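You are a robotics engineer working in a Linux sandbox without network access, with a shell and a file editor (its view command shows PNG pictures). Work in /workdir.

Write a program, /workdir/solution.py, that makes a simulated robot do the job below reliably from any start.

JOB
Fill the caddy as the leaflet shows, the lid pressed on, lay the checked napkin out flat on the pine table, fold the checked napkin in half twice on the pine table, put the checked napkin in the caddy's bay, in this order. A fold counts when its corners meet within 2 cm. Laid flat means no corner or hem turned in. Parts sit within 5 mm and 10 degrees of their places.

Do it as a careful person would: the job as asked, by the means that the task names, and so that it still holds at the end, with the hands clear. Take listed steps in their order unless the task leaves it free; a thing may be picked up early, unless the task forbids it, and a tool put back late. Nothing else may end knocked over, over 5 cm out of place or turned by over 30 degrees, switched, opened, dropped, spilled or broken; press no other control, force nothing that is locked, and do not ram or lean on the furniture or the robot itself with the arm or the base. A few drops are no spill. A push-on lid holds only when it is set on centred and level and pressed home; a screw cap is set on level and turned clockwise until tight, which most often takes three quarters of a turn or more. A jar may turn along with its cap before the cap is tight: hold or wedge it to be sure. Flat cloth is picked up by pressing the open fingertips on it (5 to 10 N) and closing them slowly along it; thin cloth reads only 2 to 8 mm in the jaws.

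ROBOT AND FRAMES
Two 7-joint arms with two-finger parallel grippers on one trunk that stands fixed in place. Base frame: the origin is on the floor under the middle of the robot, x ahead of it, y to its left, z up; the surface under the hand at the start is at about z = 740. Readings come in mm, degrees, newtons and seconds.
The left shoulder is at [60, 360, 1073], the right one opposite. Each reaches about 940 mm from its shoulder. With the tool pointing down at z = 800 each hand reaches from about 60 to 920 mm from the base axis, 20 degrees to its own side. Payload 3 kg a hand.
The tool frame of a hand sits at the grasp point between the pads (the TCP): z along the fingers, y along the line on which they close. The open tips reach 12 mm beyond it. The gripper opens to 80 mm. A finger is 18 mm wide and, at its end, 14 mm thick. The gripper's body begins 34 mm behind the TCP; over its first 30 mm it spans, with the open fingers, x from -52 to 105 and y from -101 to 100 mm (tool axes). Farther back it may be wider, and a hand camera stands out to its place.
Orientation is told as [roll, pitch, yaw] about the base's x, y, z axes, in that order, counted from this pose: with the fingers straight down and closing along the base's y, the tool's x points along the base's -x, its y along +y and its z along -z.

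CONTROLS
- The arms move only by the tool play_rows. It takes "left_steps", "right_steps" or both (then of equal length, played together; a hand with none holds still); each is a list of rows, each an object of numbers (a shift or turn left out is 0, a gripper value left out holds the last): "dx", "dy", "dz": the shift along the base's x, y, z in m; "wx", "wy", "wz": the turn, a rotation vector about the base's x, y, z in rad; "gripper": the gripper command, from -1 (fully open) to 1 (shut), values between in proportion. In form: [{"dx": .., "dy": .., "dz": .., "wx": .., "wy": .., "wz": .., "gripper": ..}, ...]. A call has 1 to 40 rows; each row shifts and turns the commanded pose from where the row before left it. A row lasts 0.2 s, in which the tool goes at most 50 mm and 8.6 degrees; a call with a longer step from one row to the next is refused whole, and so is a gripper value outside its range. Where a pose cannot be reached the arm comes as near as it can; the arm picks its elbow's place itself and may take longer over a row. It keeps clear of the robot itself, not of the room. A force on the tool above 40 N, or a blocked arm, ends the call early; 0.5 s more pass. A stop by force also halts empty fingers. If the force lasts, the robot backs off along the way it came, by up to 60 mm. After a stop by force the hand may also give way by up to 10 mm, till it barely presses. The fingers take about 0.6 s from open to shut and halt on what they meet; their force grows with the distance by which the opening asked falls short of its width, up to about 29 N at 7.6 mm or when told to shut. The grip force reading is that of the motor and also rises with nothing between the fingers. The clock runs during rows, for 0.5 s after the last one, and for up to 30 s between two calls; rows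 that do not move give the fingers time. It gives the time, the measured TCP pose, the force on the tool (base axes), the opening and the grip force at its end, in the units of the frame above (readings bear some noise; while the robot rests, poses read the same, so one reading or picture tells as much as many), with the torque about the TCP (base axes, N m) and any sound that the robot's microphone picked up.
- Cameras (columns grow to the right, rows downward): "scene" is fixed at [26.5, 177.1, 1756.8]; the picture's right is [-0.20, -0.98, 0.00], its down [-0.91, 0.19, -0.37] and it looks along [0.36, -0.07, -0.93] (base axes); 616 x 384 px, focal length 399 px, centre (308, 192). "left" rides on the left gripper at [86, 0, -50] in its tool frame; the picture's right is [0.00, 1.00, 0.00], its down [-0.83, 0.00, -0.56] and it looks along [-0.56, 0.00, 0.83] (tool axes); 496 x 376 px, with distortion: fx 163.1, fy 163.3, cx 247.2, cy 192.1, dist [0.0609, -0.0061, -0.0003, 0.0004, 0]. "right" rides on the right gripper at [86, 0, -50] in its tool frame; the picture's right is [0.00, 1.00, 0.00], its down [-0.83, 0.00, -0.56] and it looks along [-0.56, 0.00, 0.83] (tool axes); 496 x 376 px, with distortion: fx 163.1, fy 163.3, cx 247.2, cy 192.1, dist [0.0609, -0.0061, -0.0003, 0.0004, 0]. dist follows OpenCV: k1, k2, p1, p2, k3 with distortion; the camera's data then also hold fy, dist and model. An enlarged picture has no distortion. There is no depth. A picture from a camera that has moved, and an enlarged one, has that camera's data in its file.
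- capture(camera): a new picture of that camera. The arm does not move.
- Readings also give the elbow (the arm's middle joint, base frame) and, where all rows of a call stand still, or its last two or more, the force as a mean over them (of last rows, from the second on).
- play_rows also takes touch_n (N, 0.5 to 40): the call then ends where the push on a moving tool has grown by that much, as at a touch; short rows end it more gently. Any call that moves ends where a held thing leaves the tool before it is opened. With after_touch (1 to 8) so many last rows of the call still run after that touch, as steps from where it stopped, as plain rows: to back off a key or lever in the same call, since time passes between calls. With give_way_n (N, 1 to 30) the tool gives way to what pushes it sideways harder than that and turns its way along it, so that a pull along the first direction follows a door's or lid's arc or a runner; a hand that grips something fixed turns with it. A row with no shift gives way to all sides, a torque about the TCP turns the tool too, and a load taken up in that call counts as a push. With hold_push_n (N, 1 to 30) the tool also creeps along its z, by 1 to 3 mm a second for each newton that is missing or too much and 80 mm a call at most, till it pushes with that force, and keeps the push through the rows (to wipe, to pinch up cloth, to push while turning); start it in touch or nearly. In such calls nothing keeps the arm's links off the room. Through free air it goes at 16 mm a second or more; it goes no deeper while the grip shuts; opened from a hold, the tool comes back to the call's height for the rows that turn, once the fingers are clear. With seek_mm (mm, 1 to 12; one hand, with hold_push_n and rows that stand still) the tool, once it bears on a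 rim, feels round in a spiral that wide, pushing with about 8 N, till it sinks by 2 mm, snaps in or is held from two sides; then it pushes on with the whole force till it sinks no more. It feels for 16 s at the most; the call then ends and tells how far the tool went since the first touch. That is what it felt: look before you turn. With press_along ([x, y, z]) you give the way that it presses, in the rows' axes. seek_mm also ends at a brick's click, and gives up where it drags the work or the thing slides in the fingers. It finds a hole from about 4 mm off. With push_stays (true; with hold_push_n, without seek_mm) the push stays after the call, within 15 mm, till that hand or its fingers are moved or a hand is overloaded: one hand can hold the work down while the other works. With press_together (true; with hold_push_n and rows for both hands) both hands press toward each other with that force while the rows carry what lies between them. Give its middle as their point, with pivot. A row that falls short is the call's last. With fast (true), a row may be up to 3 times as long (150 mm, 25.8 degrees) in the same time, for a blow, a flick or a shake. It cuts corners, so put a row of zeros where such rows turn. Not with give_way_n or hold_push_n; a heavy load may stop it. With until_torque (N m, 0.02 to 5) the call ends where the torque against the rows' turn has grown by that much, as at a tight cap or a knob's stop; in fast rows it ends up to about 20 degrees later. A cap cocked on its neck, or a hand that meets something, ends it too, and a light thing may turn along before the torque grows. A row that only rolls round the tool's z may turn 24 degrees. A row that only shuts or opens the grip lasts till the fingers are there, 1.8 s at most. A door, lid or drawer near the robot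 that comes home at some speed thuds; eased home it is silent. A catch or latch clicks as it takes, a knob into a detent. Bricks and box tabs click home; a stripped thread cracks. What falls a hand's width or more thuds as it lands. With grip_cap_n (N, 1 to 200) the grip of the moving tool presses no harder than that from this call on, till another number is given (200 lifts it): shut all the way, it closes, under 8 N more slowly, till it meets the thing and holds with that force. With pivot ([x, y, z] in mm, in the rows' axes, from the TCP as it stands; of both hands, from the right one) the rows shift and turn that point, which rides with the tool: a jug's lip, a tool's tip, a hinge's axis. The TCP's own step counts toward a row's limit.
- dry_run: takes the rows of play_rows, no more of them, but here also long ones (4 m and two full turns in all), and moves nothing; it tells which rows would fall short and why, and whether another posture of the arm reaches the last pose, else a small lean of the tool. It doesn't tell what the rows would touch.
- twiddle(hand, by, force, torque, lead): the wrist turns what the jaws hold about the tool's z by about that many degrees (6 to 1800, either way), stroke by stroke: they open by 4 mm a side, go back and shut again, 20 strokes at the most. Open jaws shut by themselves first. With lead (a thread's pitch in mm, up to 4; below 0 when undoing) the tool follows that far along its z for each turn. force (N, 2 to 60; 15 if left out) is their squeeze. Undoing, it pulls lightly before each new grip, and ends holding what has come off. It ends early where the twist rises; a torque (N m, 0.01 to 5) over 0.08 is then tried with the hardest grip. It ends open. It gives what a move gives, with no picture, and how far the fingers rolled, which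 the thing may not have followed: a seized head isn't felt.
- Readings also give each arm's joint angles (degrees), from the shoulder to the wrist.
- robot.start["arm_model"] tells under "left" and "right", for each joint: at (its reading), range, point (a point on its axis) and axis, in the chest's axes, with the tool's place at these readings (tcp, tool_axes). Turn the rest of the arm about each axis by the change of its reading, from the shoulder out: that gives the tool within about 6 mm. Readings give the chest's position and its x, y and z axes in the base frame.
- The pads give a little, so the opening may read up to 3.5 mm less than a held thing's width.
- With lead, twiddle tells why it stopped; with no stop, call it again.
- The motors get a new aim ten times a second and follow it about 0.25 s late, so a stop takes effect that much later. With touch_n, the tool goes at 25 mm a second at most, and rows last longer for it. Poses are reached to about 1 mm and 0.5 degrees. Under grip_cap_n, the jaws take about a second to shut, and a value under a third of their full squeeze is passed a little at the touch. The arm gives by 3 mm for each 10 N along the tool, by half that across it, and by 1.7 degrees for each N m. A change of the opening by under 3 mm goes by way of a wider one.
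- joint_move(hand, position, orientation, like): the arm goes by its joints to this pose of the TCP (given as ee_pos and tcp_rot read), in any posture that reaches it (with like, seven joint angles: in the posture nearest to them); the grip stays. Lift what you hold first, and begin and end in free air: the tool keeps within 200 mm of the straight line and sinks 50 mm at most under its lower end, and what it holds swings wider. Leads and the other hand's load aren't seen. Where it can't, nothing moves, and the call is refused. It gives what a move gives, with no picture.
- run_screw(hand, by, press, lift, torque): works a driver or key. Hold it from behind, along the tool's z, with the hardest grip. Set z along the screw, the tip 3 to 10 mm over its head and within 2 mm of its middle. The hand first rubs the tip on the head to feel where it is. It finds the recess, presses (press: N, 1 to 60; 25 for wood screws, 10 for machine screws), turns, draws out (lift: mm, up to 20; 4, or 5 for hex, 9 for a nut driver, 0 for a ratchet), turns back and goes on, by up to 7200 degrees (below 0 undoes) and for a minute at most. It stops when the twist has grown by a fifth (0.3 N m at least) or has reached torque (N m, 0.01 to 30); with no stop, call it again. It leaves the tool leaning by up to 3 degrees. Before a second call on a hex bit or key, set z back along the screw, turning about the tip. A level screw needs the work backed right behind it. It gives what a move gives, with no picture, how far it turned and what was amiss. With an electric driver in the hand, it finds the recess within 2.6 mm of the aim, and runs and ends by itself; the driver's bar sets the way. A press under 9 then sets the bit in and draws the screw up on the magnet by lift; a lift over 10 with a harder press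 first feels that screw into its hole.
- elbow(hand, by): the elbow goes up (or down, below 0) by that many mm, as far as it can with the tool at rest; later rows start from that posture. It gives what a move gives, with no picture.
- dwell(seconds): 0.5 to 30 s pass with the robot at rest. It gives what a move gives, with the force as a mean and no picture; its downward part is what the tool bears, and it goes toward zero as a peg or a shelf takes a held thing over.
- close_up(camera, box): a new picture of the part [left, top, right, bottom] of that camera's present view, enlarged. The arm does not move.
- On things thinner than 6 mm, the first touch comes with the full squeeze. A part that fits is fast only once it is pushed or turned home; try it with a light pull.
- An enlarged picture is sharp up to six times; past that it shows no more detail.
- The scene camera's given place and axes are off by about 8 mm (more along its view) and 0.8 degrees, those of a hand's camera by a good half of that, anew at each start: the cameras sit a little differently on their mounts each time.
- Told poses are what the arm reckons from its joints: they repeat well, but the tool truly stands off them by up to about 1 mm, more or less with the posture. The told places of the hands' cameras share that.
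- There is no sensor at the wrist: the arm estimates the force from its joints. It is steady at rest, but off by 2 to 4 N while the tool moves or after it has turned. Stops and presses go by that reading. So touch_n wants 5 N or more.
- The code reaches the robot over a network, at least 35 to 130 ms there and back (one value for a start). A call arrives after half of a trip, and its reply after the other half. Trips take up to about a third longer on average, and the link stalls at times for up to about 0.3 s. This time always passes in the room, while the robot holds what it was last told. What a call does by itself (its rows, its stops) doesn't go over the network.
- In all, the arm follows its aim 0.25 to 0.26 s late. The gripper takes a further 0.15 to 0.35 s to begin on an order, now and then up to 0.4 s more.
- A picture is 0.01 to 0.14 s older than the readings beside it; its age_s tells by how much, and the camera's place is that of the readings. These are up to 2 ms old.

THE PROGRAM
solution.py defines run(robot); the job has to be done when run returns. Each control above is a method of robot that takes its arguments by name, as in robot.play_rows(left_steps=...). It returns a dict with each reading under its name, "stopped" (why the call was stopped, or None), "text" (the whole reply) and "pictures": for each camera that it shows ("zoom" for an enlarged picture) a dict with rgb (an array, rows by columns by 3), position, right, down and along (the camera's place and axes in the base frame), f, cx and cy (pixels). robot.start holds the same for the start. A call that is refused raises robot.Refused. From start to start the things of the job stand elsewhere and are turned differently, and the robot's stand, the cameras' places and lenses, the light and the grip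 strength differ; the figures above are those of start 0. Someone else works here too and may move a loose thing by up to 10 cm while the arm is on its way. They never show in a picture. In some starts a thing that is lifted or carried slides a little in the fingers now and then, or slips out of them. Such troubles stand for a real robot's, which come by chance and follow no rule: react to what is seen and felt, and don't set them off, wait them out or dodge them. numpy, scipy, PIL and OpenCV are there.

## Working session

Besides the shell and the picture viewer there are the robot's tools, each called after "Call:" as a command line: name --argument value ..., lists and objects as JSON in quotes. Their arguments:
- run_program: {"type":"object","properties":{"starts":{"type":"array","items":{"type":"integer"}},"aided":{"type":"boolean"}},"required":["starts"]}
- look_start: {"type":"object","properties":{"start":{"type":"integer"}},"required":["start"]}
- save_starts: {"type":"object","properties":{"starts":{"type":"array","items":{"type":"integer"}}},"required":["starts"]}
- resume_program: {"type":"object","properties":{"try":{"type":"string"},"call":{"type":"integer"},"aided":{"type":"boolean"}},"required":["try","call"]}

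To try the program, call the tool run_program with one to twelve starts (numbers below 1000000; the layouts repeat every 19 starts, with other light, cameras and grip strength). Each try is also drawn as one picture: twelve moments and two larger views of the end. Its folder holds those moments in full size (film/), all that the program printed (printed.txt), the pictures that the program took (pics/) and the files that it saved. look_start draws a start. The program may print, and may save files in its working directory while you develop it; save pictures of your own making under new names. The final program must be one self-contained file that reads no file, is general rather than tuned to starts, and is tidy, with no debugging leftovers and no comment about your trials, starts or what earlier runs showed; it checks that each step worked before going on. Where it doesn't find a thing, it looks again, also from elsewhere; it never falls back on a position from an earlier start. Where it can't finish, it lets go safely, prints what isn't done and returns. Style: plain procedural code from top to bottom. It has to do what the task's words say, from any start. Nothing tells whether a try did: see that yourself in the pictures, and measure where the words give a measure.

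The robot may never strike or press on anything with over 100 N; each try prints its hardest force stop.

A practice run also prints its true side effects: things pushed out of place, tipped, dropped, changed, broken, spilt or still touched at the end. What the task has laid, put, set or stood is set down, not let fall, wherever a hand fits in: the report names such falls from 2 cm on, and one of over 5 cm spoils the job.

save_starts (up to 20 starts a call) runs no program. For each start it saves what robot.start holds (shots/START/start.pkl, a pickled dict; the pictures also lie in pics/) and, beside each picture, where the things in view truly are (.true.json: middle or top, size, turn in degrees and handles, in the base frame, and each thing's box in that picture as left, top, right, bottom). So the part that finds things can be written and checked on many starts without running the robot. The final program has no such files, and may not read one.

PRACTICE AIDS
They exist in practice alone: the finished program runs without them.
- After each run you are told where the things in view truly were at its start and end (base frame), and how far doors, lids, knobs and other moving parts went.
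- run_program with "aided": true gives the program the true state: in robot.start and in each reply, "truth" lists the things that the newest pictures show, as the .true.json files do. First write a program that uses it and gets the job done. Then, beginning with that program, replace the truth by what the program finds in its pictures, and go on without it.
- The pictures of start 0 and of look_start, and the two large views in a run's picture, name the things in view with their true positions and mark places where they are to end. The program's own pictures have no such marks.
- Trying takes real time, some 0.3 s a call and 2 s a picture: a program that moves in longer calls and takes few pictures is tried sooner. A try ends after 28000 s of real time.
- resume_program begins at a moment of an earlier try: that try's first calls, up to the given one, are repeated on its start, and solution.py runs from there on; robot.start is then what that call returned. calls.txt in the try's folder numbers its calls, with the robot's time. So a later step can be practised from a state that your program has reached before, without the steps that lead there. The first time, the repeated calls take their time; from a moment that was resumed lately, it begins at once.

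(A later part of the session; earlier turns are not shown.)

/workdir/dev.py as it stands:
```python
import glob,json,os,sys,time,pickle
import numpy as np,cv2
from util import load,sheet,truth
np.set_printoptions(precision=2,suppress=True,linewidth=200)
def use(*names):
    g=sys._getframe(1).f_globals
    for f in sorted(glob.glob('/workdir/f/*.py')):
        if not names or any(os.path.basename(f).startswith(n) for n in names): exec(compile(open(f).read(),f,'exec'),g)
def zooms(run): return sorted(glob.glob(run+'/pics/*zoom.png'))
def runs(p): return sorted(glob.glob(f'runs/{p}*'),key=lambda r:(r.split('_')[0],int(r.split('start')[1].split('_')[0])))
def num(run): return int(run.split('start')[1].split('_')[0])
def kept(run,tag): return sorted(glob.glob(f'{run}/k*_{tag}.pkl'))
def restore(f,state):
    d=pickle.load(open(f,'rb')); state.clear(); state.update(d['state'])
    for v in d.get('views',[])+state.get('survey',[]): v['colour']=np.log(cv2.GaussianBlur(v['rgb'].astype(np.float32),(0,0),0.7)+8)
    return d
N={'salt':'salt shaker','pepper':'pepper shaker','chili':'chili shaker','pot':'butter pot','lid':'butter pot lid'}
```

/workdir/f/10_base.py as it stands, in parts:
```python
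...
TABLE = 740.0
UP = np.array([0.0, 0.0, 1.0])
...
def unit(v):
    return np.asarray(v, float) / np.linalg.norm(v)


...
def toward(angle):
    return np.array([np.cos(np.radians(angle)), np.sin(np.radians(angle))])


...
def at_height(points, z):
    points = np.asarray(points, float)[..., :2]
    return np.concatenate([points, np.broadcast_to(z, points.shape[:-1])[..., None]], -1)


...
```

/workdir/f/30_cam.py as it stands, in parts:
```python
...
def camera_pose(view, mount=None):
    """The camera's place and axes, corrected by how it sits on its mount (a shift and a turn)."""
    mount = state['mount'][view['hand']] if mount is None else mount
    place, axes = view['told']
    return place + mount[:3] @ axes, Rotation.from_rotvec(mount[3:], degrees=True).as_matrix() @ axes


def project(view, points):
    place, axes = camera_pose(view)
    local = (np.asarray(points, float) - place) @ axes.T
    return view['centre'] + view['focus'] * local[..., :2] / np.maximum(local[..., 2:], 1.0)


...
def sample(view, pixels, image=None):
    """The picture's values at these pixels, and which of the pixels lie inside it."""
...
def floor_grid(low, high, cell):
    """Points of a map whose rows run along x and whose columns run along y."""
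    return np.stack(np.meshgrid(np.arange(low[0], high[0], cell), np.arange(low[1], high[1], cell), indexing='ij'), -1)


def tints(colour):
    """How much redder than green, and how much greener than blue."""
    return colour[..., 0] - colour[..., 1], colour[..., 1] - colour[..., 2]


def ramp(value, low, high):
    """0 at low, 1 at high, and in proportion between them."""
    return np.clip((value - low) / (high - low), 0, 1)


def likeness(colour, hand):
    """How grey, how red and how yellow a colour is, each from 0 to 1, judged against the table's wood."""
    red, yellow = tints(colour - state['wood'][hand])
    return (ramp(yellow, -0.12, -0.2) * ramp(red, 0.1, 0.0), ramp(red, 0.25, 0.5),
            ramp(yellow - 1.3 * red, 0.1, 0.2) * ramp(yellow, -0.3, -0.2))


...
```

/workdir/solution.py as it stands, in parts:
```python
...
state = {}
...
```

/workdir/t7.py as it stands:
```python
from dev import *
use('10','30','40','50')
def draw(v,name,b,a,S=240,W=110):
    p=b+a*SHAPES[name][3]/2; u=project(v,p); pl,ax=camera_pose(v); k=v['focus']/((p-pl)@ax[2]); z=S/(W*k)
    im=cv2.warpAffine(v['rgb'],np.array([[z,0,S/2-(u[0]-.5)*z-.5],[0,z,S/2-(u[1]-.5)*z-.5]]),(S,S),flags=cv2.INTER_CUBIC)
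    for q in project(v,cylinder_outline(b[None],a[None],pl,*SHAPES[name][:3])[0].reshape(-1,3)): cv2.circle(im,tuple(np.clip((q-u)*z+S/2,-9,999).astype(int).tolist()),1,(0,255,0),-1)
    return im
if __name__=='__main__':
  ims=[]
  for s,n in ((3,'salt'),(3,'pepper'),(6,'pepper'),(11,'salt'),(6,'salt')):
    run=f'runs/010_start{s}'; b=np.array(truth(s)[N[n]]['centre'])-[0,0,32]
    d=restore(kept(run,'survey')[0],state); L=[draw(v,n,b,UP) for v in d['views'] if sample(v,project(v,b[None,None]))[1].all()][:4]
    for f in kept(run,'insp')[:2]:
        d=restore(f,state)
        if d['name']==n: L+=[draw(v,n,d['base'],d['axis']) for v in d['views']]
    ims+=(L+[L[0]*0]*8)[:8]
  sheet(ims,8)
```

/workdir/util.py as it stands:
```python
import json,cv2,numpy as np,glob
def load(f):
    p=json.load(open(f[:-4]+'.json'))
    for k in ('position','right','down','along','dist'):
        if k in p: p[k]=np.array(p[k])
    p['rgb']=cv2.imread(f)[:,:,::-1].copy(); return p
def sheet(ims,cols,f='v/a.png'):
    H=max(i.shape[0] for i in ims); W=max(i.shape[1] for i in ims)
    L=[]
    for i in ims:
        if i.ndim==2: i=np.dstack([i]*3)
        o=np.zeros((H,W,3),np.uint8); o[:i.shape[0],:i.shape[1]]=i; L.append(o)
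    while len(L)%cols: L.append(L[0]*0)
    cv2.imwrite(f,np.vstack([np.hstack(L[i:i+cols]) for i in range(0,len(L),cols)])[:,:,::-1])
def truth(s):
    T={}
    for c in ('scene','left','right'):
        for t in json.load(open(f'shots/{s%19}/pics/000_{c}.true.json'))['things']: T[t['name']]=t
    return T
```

View /workdir/v/a.png

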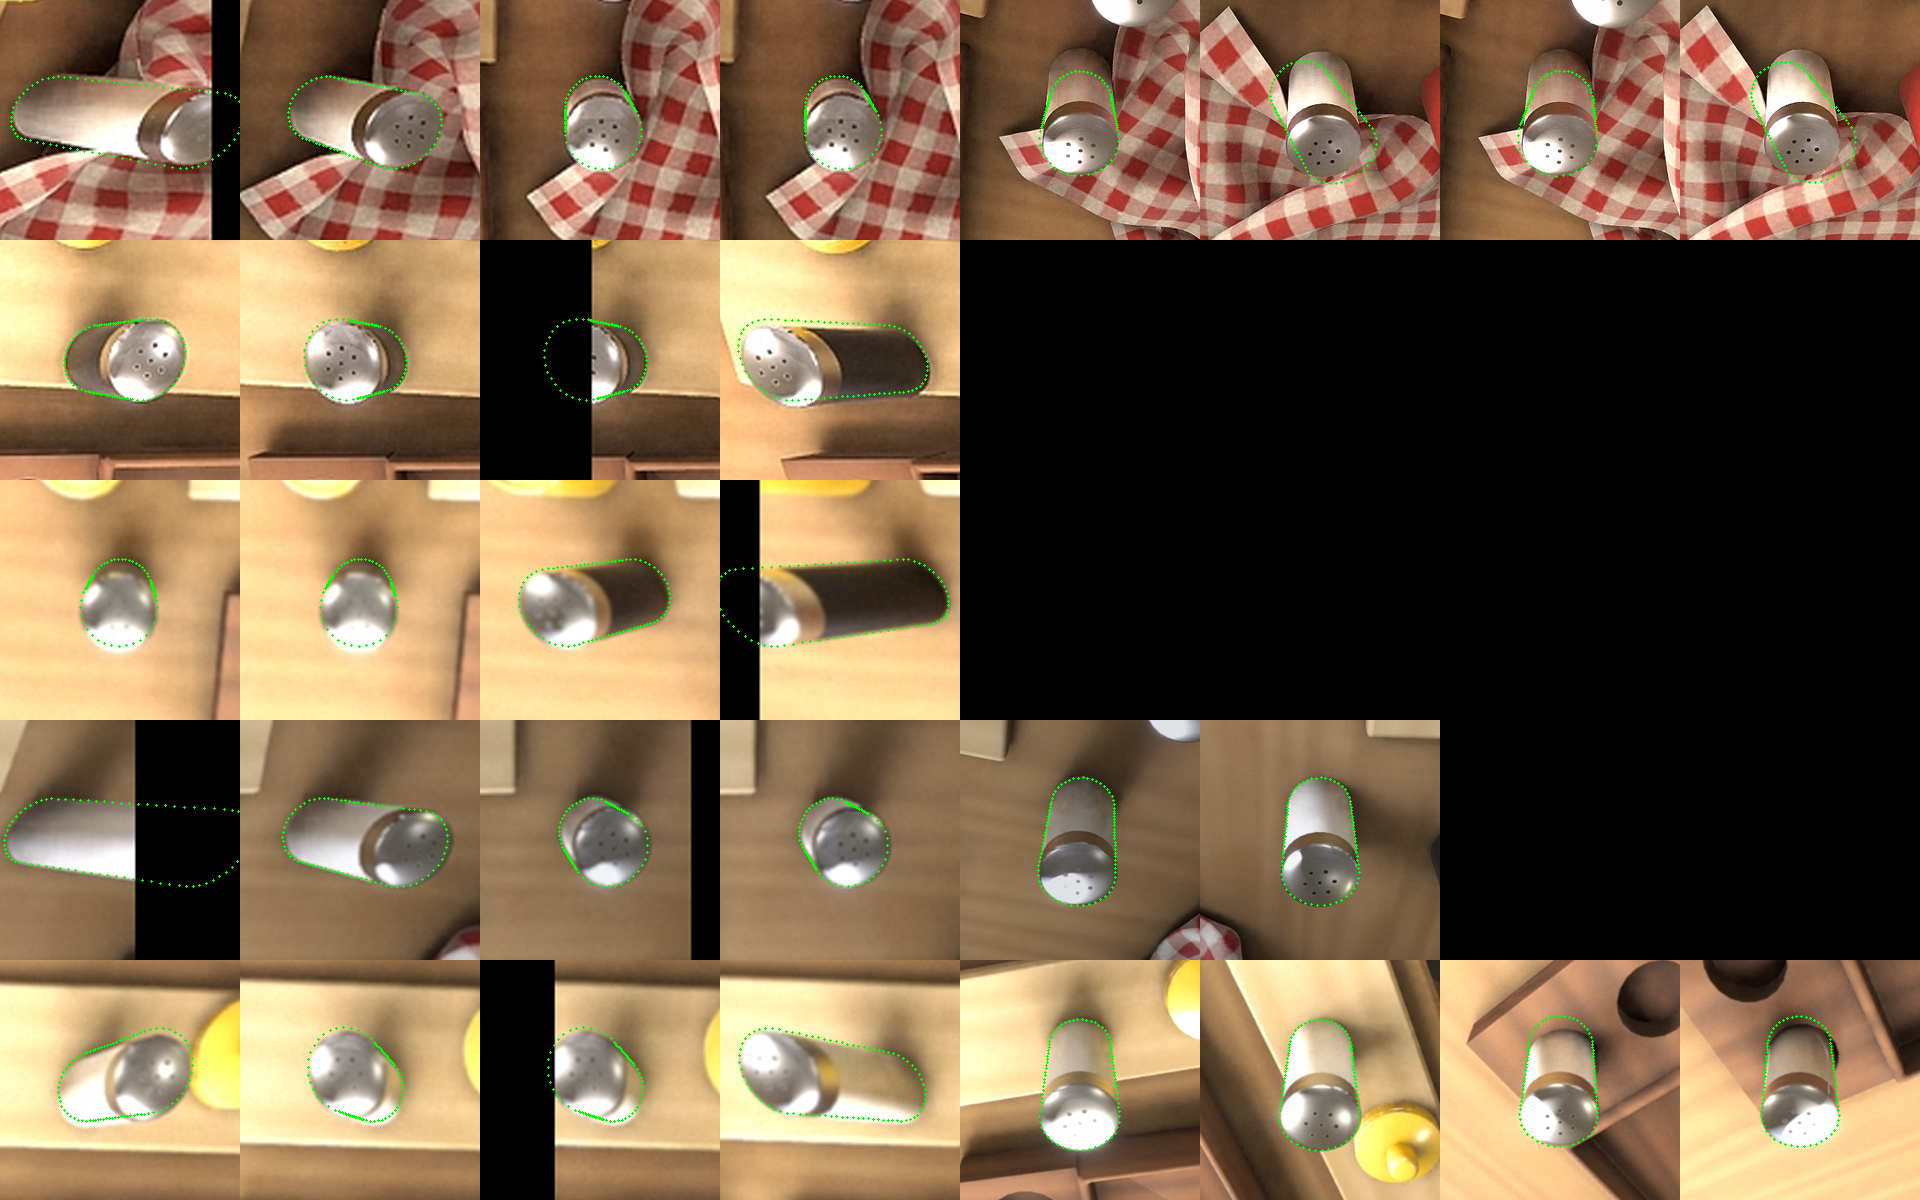

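```bash
cd /workdir && tail -n +150 runs/010_start3/log.txt | grep -A12 '259.0 final lid' | sed 's/L\[[^R]*R/R/; s/{"right joints.*//' | cut -c1-210; grep -h 'dry' runs/010_start*/log.txt | cut -c1-220 | shuf -n 4 --random-source=solution.py; grep -h -o 'joint [0-9, ]* at its end' runs/010*/log.txt | sort | uniq -c
cat > t8.py <<'EOF'
from t7 import *
ims=[]
for s,i in ((3,-1),(11,-1),(16,-1),(1,-2)):
    d=restore(kept(f'runs/010_start{s}','fin')[i],state); ims+=[draw(v,d['name'],d['base'],d['axis'],320,75) for v in d['views']]
for s,i in ((0,0),(0,3),(0,4),(16,4),(1,3),(11,3)):
    d=restore(kept(f'runs/010_start{s}','held')[i],state); p,R=d['pose']; ims+=[draw(v,d['name'],p+R@state['held'][0],R@state['held'][1],320,90) for v in d['views']]
sheet(ims,6)
EOF
python3 t8.py
```

```text
 259.0 final lid [265.77, -232.92, 747.55] [-0.4, 0.1, 0.91] 0.96 lean 40
 261.1    #169 R[260.7,-220.7,794.8][-17.1,19.0,21.2] F[0.9,0.0,1.7] g35.5  
 262.9    #170 R[255.6,-229.3,773.5][-17.0,19.0,21.2] F[-0.7,0.2,-0.4] g35.5 stopped in row 1 (right hand): the force on the tool changed by as much as was asked; the commanded pose now lies on the row's line, 
 263.9    #171 R[255.6,-229.2,773.5][-17.0,19.0,21.2] F[-1.1,0.2,-0.6] g35.5  
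 265.2    #172 R[267.4,-206.0,827.5][-17.1,18.9,21.2] F[-0.5,-1.0,-2.3] g35.5  
 268.2    #173 R[638.9,-334.0,1023.4][0.0,5.2,0.4] F[-1.4,0.1,-3.4] g80.0  
 269.9    #176 R[639.5,-141.4,1022.6][-0.2,5.0,0.1] F[-0.9,0.1,-2.5] g80.0  
 271.6    #179 R[639.7,46.4,1022.9][0.0,4.9,-0.1] F[-0.2,-0.5,-4.3] g80.0  
 271.6 survey pepper [462.88, 130.81, 718.48] [0.16, -0.46, 0.87] 0.4
 271.6 survey lid [678.42, -446.37, 728.37] [0.11, 0.28, 0.95] 0.3
      8 joint 2, 4 at its end
```

View /workdir/v/a.png

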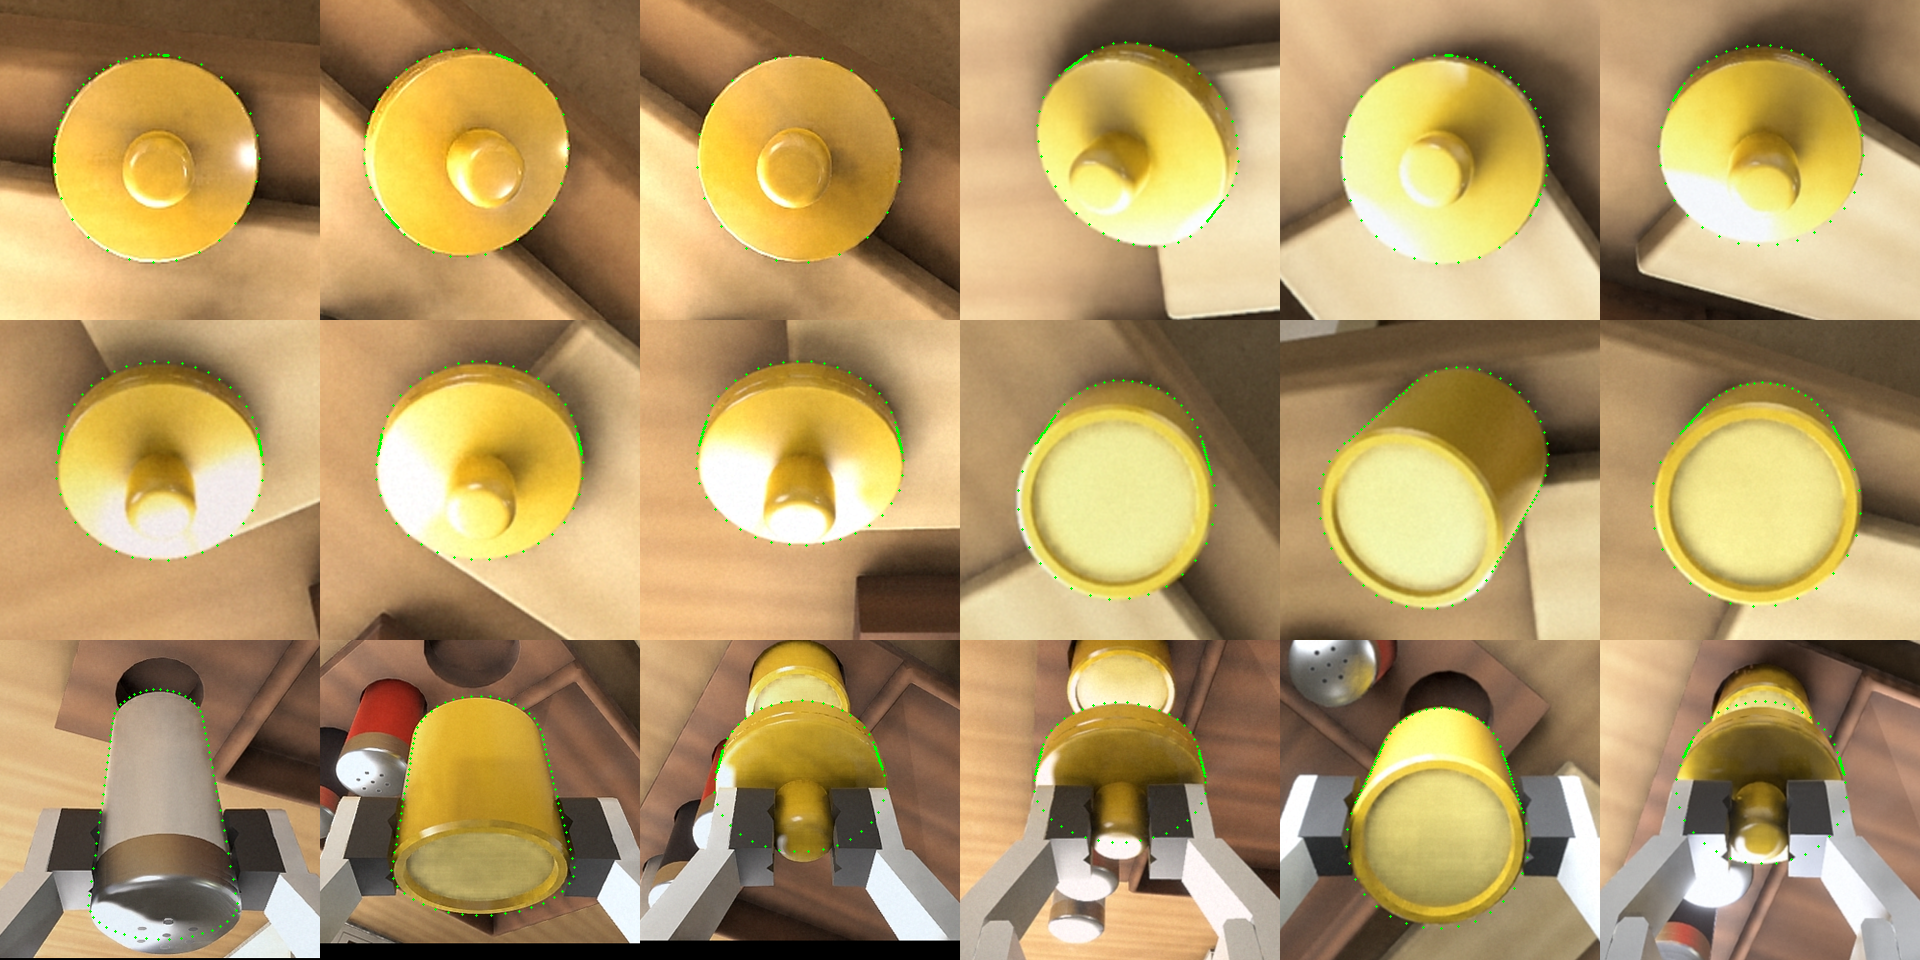

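```bash
cd /workdir && cat > f/50_parts_vis.py <<'EOF'
# ---------------------------------------------------------------- finding the parts

# A part's pose is the middle of its base and its axis. Its shape is a cylinder (radius, lower end, upper end), its
# whole height, and a ring that shows on top (radius, height): the cap's dome, the butter, the knob.
SHAKERS = ('salt', 'pepper', 'chili')
CYLINDER = dict.fromkeys(SHAKERS, (16.0, 1.0, 60.0)) | {'pot': (21.0, 0.5, 41.5), 'lid': (24.2, 0.5, 11.0)}
HEIGHT = dict.fromkeys(SHAKERS, 64.0) | {'pot': 42.0, 'lid': 27.0}
RING = dict.fromkeys(SHAKERS, (15.7, 59.5)) | {'pot': (18.3, 41.0), 'lid': (7.5, 25.0)}
BOARD = 12.0


def dot(a, b):
    return (a * b).sum(-1, keepdims=True)


def part_outline(name, base, axis, eye, sunk=0.0):
    """For each pose, as the eye sees it: the outline and the top ring with their ways outward, and the flank."""
    radius, low, high = CYLINDER[name]
    low = max(low, sunk)
    base, axis = base[:, None], axis[:, None]
    rise = dot(eye - base, axis)
    near = eye - base - rise * axis
    away = np.sqrt(dot(near, near)) + 1e-6
    near = near / away
    side = np.cross(axis, near)
    graze = np.arccos(np.minimum(radius / away, 1))
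    share = np.linspace(-0.95, 0.95, 20)[:, None]

    def spoke(angle):
        return np.cos(angle) * near + np.sin(angle) * side

    points, outward = [], []
    for height, sign in ((low, -1), (high, 1)):
        arc = spoke(np.where(sign * (rise - height) > 0, np.pi + share * (np.pi - graze), share * graze))
        points += [base + height * axis + radius * arc,
                   base + (low + (share + 1) / 2 * (high - low)) * axis + radius * spoke(sign * graze)]
        outward += [arc + sign * axis, spoke(sign * graze + 0 * share)]
    points.append(base + RING[name][1] * axis + RING[name][0] * spoke(np.pi * share))
    outward.append(spoke(np.pi * share) - np.cos(np.pi * share) * axis)
    flank = base + radius * spoke(0.6 * graze * share) + (low + np.resize([0.15, 0.35, 0.55], (20, 1)) * (high - low)) * axis
    return np.stack(points, 1), np.stack(outward, 1), flank


def part_likeness(name, view, colour):
    grey, red, yellow = likeness(colour, view['hand'])
    if name in SHAKERS:
        return np.maximum(grey, red) if name == 'chili' else grey
    return np.maximum(yellow, 0.6 * grey * (colour.min(-1) > 5.2))


def part_scores(views, name, base, axis, margin, sunk=0.0):
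    """How well each pose of the part agrees with the views, from 0 to 1: its edges, its top and its flank's colour."""
    shape, seen, colour, weight = np.zeros((4, len(base)))
    for view in views:
        eye = camera_pose(view)[0]
        points, outward, flank = part_outline(name, base, axis, eye, sunk)
        pixels = project(view, points)
        inner, inside = sample(view, project(view, points - margin * outward))
        if not inside.any():
            continue
        outer, _ = sample(view, project(view, points + margin * outward))
        length = np.linalg.norm(np.gradient(pixels, axis=2), axis=-1) + 1e-6
        length[:, :4] *= 0.65 / length[:, :4].sum((1, 2), keepdims=True)
        length[:, 4] *= 0.35 / length[:, 4].sum(1, keepdims=True)
        length *= inside
        share = length.sum((1, 2))
        difference = np.stack([(inner - outer).mean(-1), *(2 * tint for tint in tints(inner - outer))], -1)
        step = np.tanh(np.linalg.norm(difference, axis=-1) / 0.35)
        contrast = part_likeness(name, view, inner) - part_likeness(name, view, outer)
        crown = (base + RING[name][1] * axis)[:, None]
        crown = crown + (points[:, 4] - crown) * np.resize([0.3, 0.75, 0.55], (20, 1)) + axis[:, None]
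        top = sample(view, project(view, crown))[0]
        body = sample(view, project(view, flank))[0]
        if name in SHAKERS:
            contrast[:, 4] = likeness(inner[:, 4], view['hand'])[0] - likeness(outer[:, 4], view['hand'])[0]
            top = likeness(top, view['hand'])[0].mean(1) ** 2
            grey, red, _ = likeness(body, view['hand'])
            beside = sample(view, project(view, points[:, :4] + 8 * outward[:, :4]))[0]
            light = body[..., 1].mean(1) - np.median(beside[..., 1], (1, 2))
            own = red.mean(1) if name == 'chili' else (1 - red.mean(1)) ** 3 * ramp(light, *((-0.45, -0.1) if name == 'salt' else (0.0, -0.35)))
            state['light'] = light  #D
        else:
            contrast[:, 4] = step[:, 4]
            top, own = part_likeness(name, view, top).mean(1), part_likeness(name, view, body).mean(1)
        aslant = share ** 4 * ramp(dot(eye - base, axis)[:, 0] / np.linalg.norm(eye - base, axis=1), 0.97, 0.88)
        shape += (length * (0.55 * step + 0.45 * contrast)).sum((1, 2)) * (0.4 + 0.6 * top)
        seen, colour, weight = seen + share, colour + aslant * own, weight + aslant
    return shape / np.maximum(seen, min(len(views), 1.5)) * (0.4 + 0.6 * (colour + 0.07) / (weight + 0.1))


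def fit_pose(views, name, base, axis, spread, lean, finest, sunk=0.0):
    """The best pose near the given one, by a search that narrows round its best tries; and its score."""
    random = np.random.default_rng(1)
    mean, scatter = np.zeros(6), np.diag(np.append(np.broadcast_to(spread, 3), [np.radians(lean)] * 3) ** 2)
    for margin in np.geomspace(max(0.7 * np.max(spread), finest), finest, 11):
        tries = random.multivariate_normal(mean, scatter, 110)
        axes = axis + np.cross(tries[:, 3:], axis)
        axes /= np.sqrt(dot(axes, axes))
        bases = base + CYLINDER[name][2] * 0.7 * (axis - axes) + tries[:, :3]
        best = np.argsort(-part_scores(views, name, bases, axes, margin, sunk))[:15]
        scatter = 0.35 * scatter + 0.65 * (tries[best] - mean).T @ (tries[best] - mean) / len(best)
        mean = tries[best].mean(0)
    base, axis = bases[best].mean(0), unit(axes[best].mean(0))
    return base, axis, part_scores(views, name, base[None], axis[None], max(finest, 1.5), sunk)[0]


def fit_part(views, name, base, axis, spread, finest):
    """Like fit_pose, but a part counts as upright unless a leaning pose fits clearly better."""
    free = fit_pose(views, name, base, axis, spread, 2 * spread, finest)
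    if min(axis[2], free[1][2]) < 0.7:
        return free
    level = fit_pose(views, name, base + 0.7 * CYLINDER[name][2] * (axis - UP), UP, spread, 0.0, finest)
    return free if free[1][2] < np.cos(np.radians(9)) and free[2] > level[2] + 0.02 else level


def part_candidates(views, name, grid):
    """The likeliest few poses of the part on this map, standing or lying, with their scores."""
    radius, _, high = CYLINDER[name]

    def peaks(z, count):
        layers = [sample(view, project(view, at_height(grid, z))) for view in views]
        like = np.array([part_likeness('salt' if name in SHAKERS and z > TABLE + 40 else name, view, colour) * inside
                         for view, (colour, inside) in zip(views, layers)])
        like = (like.sum(0) / np.maximum(sum(inside for _, inside in layers), 1)).astype(np.float32)
        solid = cv2.blur(like, (5, 5)) ** 2 - 0.6 * cv2.blur(like, (19, 19))
        best = (solid == cv2.dilate(solid, np.ones((3, 3)))) & (solid > 0.1)
        spots = grid[best][np.argsort(-solid[best])[:count]]
        return (spots[:, None] + floor_grid((-4, -4), (5, 5), 4.0).reshape(-1, 2)).reshape(-1, 2)

    seeds = [(at_height(peaks(z + high, 20), z), UP) for z in TABLE + np.array([0, BOARD, 2 * BOARD])]
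    if name != 'lid':
        spots = at_height(peaks(TABLE + radius + 4, 16), TABLE + radius + 4)
        seeds += [(spots[::2] - along * high * axis, axis) for along in (0.35, 0.7)
                  for axis in at_height(toward(np.arange(0, 360, 30)).T, 0.0)]
    bases = np.concatenate([base for base, _ in seeds])
    axes = np.concatenate([np.broadcast_to(axis, base.shape) for base, axis in seeds])
    scores = part_scores(views, name, bases, axes, 4.0) if len(bases) else np.zeros(1)
    fits = []
    while len(fits) < 3 and scores.max() > max([0.15] + [0.55 * fit[2] for fit in fits]):
        best = np.argmax(scores)
        fits.append(fit_part(views, name, bases[best], axes[best], 5.0, 1.5))
        scores[(np.linalg.norm(bases - bases[best], axis=1) < 30) & (axes @ axes[best] > 0.5)] = 0
    return fits


def middle_of(name, base, axis):
    return base + axis * HEIGHT[name] / 2


def spot_parts(views, names, around, taken):
    """Poses of the named parts, each place going to the part that fits it best."""
    grid = floor_grid((225, around[1] - 480), around[:2] + [280, 480], 4.0)
    fits = [(score, name, base, axis) for name in names for base, axis, score in part_candidates(views, name, grid)]
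    found, taken = {}, list(taken)
    for score, name, base, axis in sorted(fits, key=lambda fit: -fit[0]):
        middle = middle_of(name, base, axis)
        log('   cand', name, base, axis, score)  #D
        if score > 0.3 and name not in found and all(np.linalg.norm((middle - place)[:2]) > 26 for place in taken):
            found[name] = (base, axis)
            taken.append(middle)
    return found


EOF
cat > t7.py <<'EOF'
from dev import *
use('10','30','40','50')
def log(*a): LOG.append(a)
LOG=[]
def draw(v,name,b,a,S=240,W=110,sunk=0):
    p=middle_of(name,b,a); u=project(v,p); pl,ax=camera_pose(v); k=v['focus']/((p-pl)@ax[2]); z=S/(W*k)
    im=cv2.warpAffine(v['rgb'],np.array([[z,0,S/2-(u[0]-.5)*z-.5],[0,z,S/2-(u[1]-.5)*z-.5]]),(S,S),flags=cv2.INTER_CUBIC)
    for q in project(v,part_outline(name,b[None],a[None],pl,sunk)[0].reshape(-1,3)): cv2.circle(im,tuple(np.clip((q-u)*z+S/2,-9,999).astype(int).tolist()),1,(0,255,0),-1)
    return im
EOF
cat > t9.py <<'EOF'
from t7 import *
from scipy.optimize import minimize
D={}
for run in runs('010'):
    for f in kept(run,'fin'):
        d=restore(f,state); n=d['name']; T=truth(num(run))[N[n]]
        if T['tilt']>3 or np.linalg.norm(d['base'][:2]-T['centre'][:2])>5: continue
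        z0=740 if T['centre'][2]-HEIGHT[n]/2<746 else 752
        b,a,s=fit_pose(d['views'],n,at_height(d['base'],z0),UP,(1,1,0),0,0.6)
        def f(x):
            CYLINDER[n]=tuple(x[:3]); RING[n]=tuple(x[3:5]); return -part_scores(d['views'],n,b[None]+[x[5],x[6],0],UP[None],0.7)[0]
        x0=np.r_[CYLINDER[n],RING[n],0,0]; r=minimize(f,x0,method='Nelder-Mead',options=dict(initial_simplex=np.vstack([x0,x0+np.eye(7)*0.7]),maxfev=350)); f(x0)
        D.setdefault('sh' if n in SHAKERS else n,[]).append(r.x)
for n in D: print(n,len(D[n]),np.median(D[n],0),np.std(D[n],0))
EOF
python3 t9.py
```

```text
sh 20 [15.77  2.29 61.2  16.02 60.56 -0.24 -0.44] [0.18 0.85 0.45 0.12 0.39 0.14 0.2 ]
pot 6 [21.09  1.78 41.79 17.96 41.32 -0.1   0.  ] [0.09 0.76 0.54 0.62 1.23 0.3  0.12]
lid 6 [24.42  0.83 10.83  8.06 24.91  0.06 -0.  ] [0.13 0.58 0.68 0.24 0.93 0.33 0.14]
```

```bash
cd /workdir && sed -i "s/(16.0, 1.0, 60.0)) | {'pot': (21.0, 0.5, 41.5), 'lid': (24.2, 0.5, 11.0)}/(15.9, 2.0, 61.0)) | {'pot': (21.0, 1.5, 41.7), 'lid': (24.4, 0.8, 11.0)}/; s/(15.7, 59.5)) | {'pot': (18.3, 41.0), 'lid': (7.5, 25.0)}/(15.9, 60.5)) | {'pot': (18.0, 41.0), 'lid': (8.0, 25.0)}/" f/50_parts_vis.py && cat > t10.py <<'EOF'
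from t7 import *
for run in runs(sys.argv[1]):
    d=restore(kept(run,'survey')[0],state); T=truth(num(run)); LOG.clear(); t=time.time()
    F=spot_parts(d['views'],list(N),state['caddy'],[]); out=''
    for n in N:
        c=np.array(T[N[n]]['centre']); mine=[l for l in LOG if l[1]==n]
        good=[l[4] for l in mine if np.linalg.norm(middle_of(n,l[2],l[3])-c)<12]; bad=[l[4] for l in mine if np.linalg.norm(middle_of(n,l[2],l[3])-c)>=25]
        out+=' | %s %4.0f t%2.0f/%2.0f %.2f %.2f'%(n[:3],*((np.linalg.norm(middle_of(n,*F[n])-c),np.degrees(np.arccos(F[n][1][2]))) if n in F else (-1,-1)),T[N[n]]['tilt'],max(good+[0]),max(bad+[0]))
    print('%2d'%num(run),out,round(time.time()-t,1))
EOF
python3 t10.py 010
cat > t11.py <<'EOF'
from t7 import *
for run in runs(sys.argv[1]):
    T=truth(num(run)); out=''; done=set()
    for f in kept(run,'insp'):
        d=restore(f,state); n=d['name']; c=np.array(T[N[n]]['centre'])
        if n in done or np.linalg.norm(middle_of(n,d['base'],d['axis'])-c)>20: continue
        done.add(n); a0=d['axis'] if T[N[n]]['tilt']>5 else UP
        b,a,s=fit_part(d['views'],n,c-a0*HEIGHT[n]/2+[3,-3,2],a0,5,0.6)
        one=[part_scores([v],n,b[None],a[None],2.0)[0] for v in d['views']]
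        off=max(fit_part(d['views'],n,b+o,a,5,0.6)[2] for o in ([50,0,0],[0,50,0]))
        out+=' | %s %4.1f %4.1f %4.1f t%2.0f/%2.0f %.2f %.2f %.2f'%(n[:3],*(middle_of(n,b,a)-c),np.degrees(np.arccos(a[2])),T[N[n]]['tilt'],s,min(one),off)
    print('%2d'%num(run),out)
EOF
python3 t11.py 010
```

```text
 0  | sal    2 t 0/ 0 0.86 0.50 | pep    1 t 0/ 0 0.81 0.00 | chi    1 t 0/ 0 0.82 0.00 | pot    1 t 0/ 0 0.89 0.00 | lid    2 t 0/ 0 0.85 0.74 7.4
 1  | sal    1 t 0/ 0 0.78 0.44 | pep    0 t 0/ 0 0.78 0.59 | chi    0 t 0/ 0 0.82 0.00 | pot    2 t23/20 0.77 0.00 | lid    4 t 0/ 0 0.76 0.62 8.0
 3  | sal    1 t 0/ 1 0.69 0.58 | pep    1 t 0/ 0 0.68 0.00 | chi    1 t 0/ 0 0.75 0.00 | pot    2 t 0/ 0 0.83 0.00 | lid    3 t16/20 0.83 0.61 7.9
 6  | sal    3 t 0/ 0 0.57 0.51 | pep    3 t 0/ 0 0.72 0.60 | chi    2 t 0/ 0 0.78 0.00 | pot   -1 t-1/ 0 0.00 0.63 | lid    3 t 0/ 0 0.85 0.00 8.1
11  | sal    1 t 0/ 0 0.54 0.43 | pep    3 t 0/ 0 0.52 0.49 | chi    1 t 0/ 0 0.72 0.00 | pot    2 t22/21 0.77 0.00 | lid    1 t22/23 0.77 0.62 8.9
13  | sal    2 t 0/ 0 0.73 0.56 | pep    2 t 0/ 0 0.81 0.00 | chi    3 t 0/ 0 0.73 0.35 | pot    1 t 0/ 0 0.81 0.57 | lid    2 t 0/ 0 0.77 0.63 7.9
15  | sal    3 t 0/ 0 0.73 0.40 | pep    3 t 0/ 0 0.70 0.72 | chi    2 t 0/ 0 0.83 0.00 | pot    1 t 0/ 0 0.89 0.00 | lid    5 t 0/ 0 0.81 0.66 7.6
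16  | sal    2 t 0/ 0 0.82 0.00 | pep    2 t 0/ 0 0.79 0.00 | chi    2 t 0/ 0 0.82 0.00 | pot    3 t 0/ 0 0.80 0.00 | lid    2 t 0/ 0 0.81 0.66 6.7
 0  | sal  0.4 -0.4 -0.4 t 0/ 0 0.87 0.86 0.29 | pep  0.5 -0.5  0.2 t 0/ 0 0.82 0.80 0.42 | chi  0.3 -0.5 -0.2 t 0/ 0 0.93 0.90 0.69 | pot  0.5 -0.3  0.2 t 0/ 0 0.94 0.91 0.95 | lid  0.7 -0.6 -1.1 t 0/ 0 0.82 0.70 0.82
 1  | sal -0.0  0.1  0.1 t 0/ 0 0.79 0.74 0.80 | pep -0.6  0.3  0.2 t 0/ 0 0.87 0.85 0.27 | chi -0.3 -0.3  0.5 t 0/ 0 0.85 0.84 0.23 | pot -0.2  0.3  0.4 t21/20 0.94 0.75 0.82 | lid -1.0  0.4  0.2 t 0/ 0 0.76 0.70 0.74
 3  | sal  0.9 -0.2  0.4 t 0/ 1 0.72 0.72 0.34 | chi  0.8  0.6  0.4 t 0/ 0 0.70 0.68 0.27 | pot  0.9  0.3  0.4 t 0/ 0 0.94 0.93 0.93 | lid  0.4 -0.4  0.9 t20/20 0.91 0.76 0.73
 6  | sal  2.1 -0.4 -0.1 t 0/ 0 0.76 0.67 0.76 | chi  0.9 -0.7  0.7 t 0/ 0 0.84 0.83 0.84 | pot  1.9 -0.1  0.9 t 0/ 0 0.64 0.62 0.61 | lid  1.7  0.8  0.4 t 0/ 0 0.84 0.72 0.85
11  | sal -0.5  1.1 -0.1 t 0/ 0 0.55 0.39 0.16 | pep -0.4  0.5  0.0 t 0/ 0 0.58 0.49 0.58 | chi -0.1  0.5  0.5 t 0/ 0 0.68 0.69 0.70 | pot  0.4  1.4 -0.5 t21/21 0.81 0.75 0.49 | lid -0.1  0.5 -0.0 t26/23 0.81 0.66 0.47
13  | sal  0.6 -0.8  0.7 t 0/ 0 0.89 0.88 0.89 | pep  0.3 -0.2  0.1 t 0/ 0 0.84 0.82 0.32 | chi  0.8 -0.0 -0.4 t 0/ 0 0.82 0.82 0.80 | pot  0.8 -0.2  0.4 t 0/ 0 0.88 0.85 0.88 | lid  0.5 -0.9 -0.6 t 0/ 0 0.85 0.78 0.85
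15  | sal  0.3  0.3 -0.1 t 0/ 0 0.57 0.46 0.20 | pep -0.1  1.1  0.1 t 0/ 0 0.87 0.86 0.87 | chi -0.9  0.7  0.7 t 0/ 0 0.89 0.89 0.88 | pot -0.7  0.8  0.4 t 0/ 0 0.95 0.95 0.95 | lid -0.6  1.7  0.5 t 0/ 0 0.72 0.68 0.72
16  | sal -0.6 -0.2  0.2 t 0/ 0 0.88 0.83 0.45 | pep -0.6  0.3 -0.1 t 0/ 0 0.81 0.81 0.81 | chi -1.1  0.2  0.8 t 0/ 0 0.92 0.91 0.78 | pot -0.9  0.3  1.4 t 0/ 0 0.77 0.66 0.77 | lid -0.7  0.8  1.0 t 0/ 0 0.76 0.69 0.47
```

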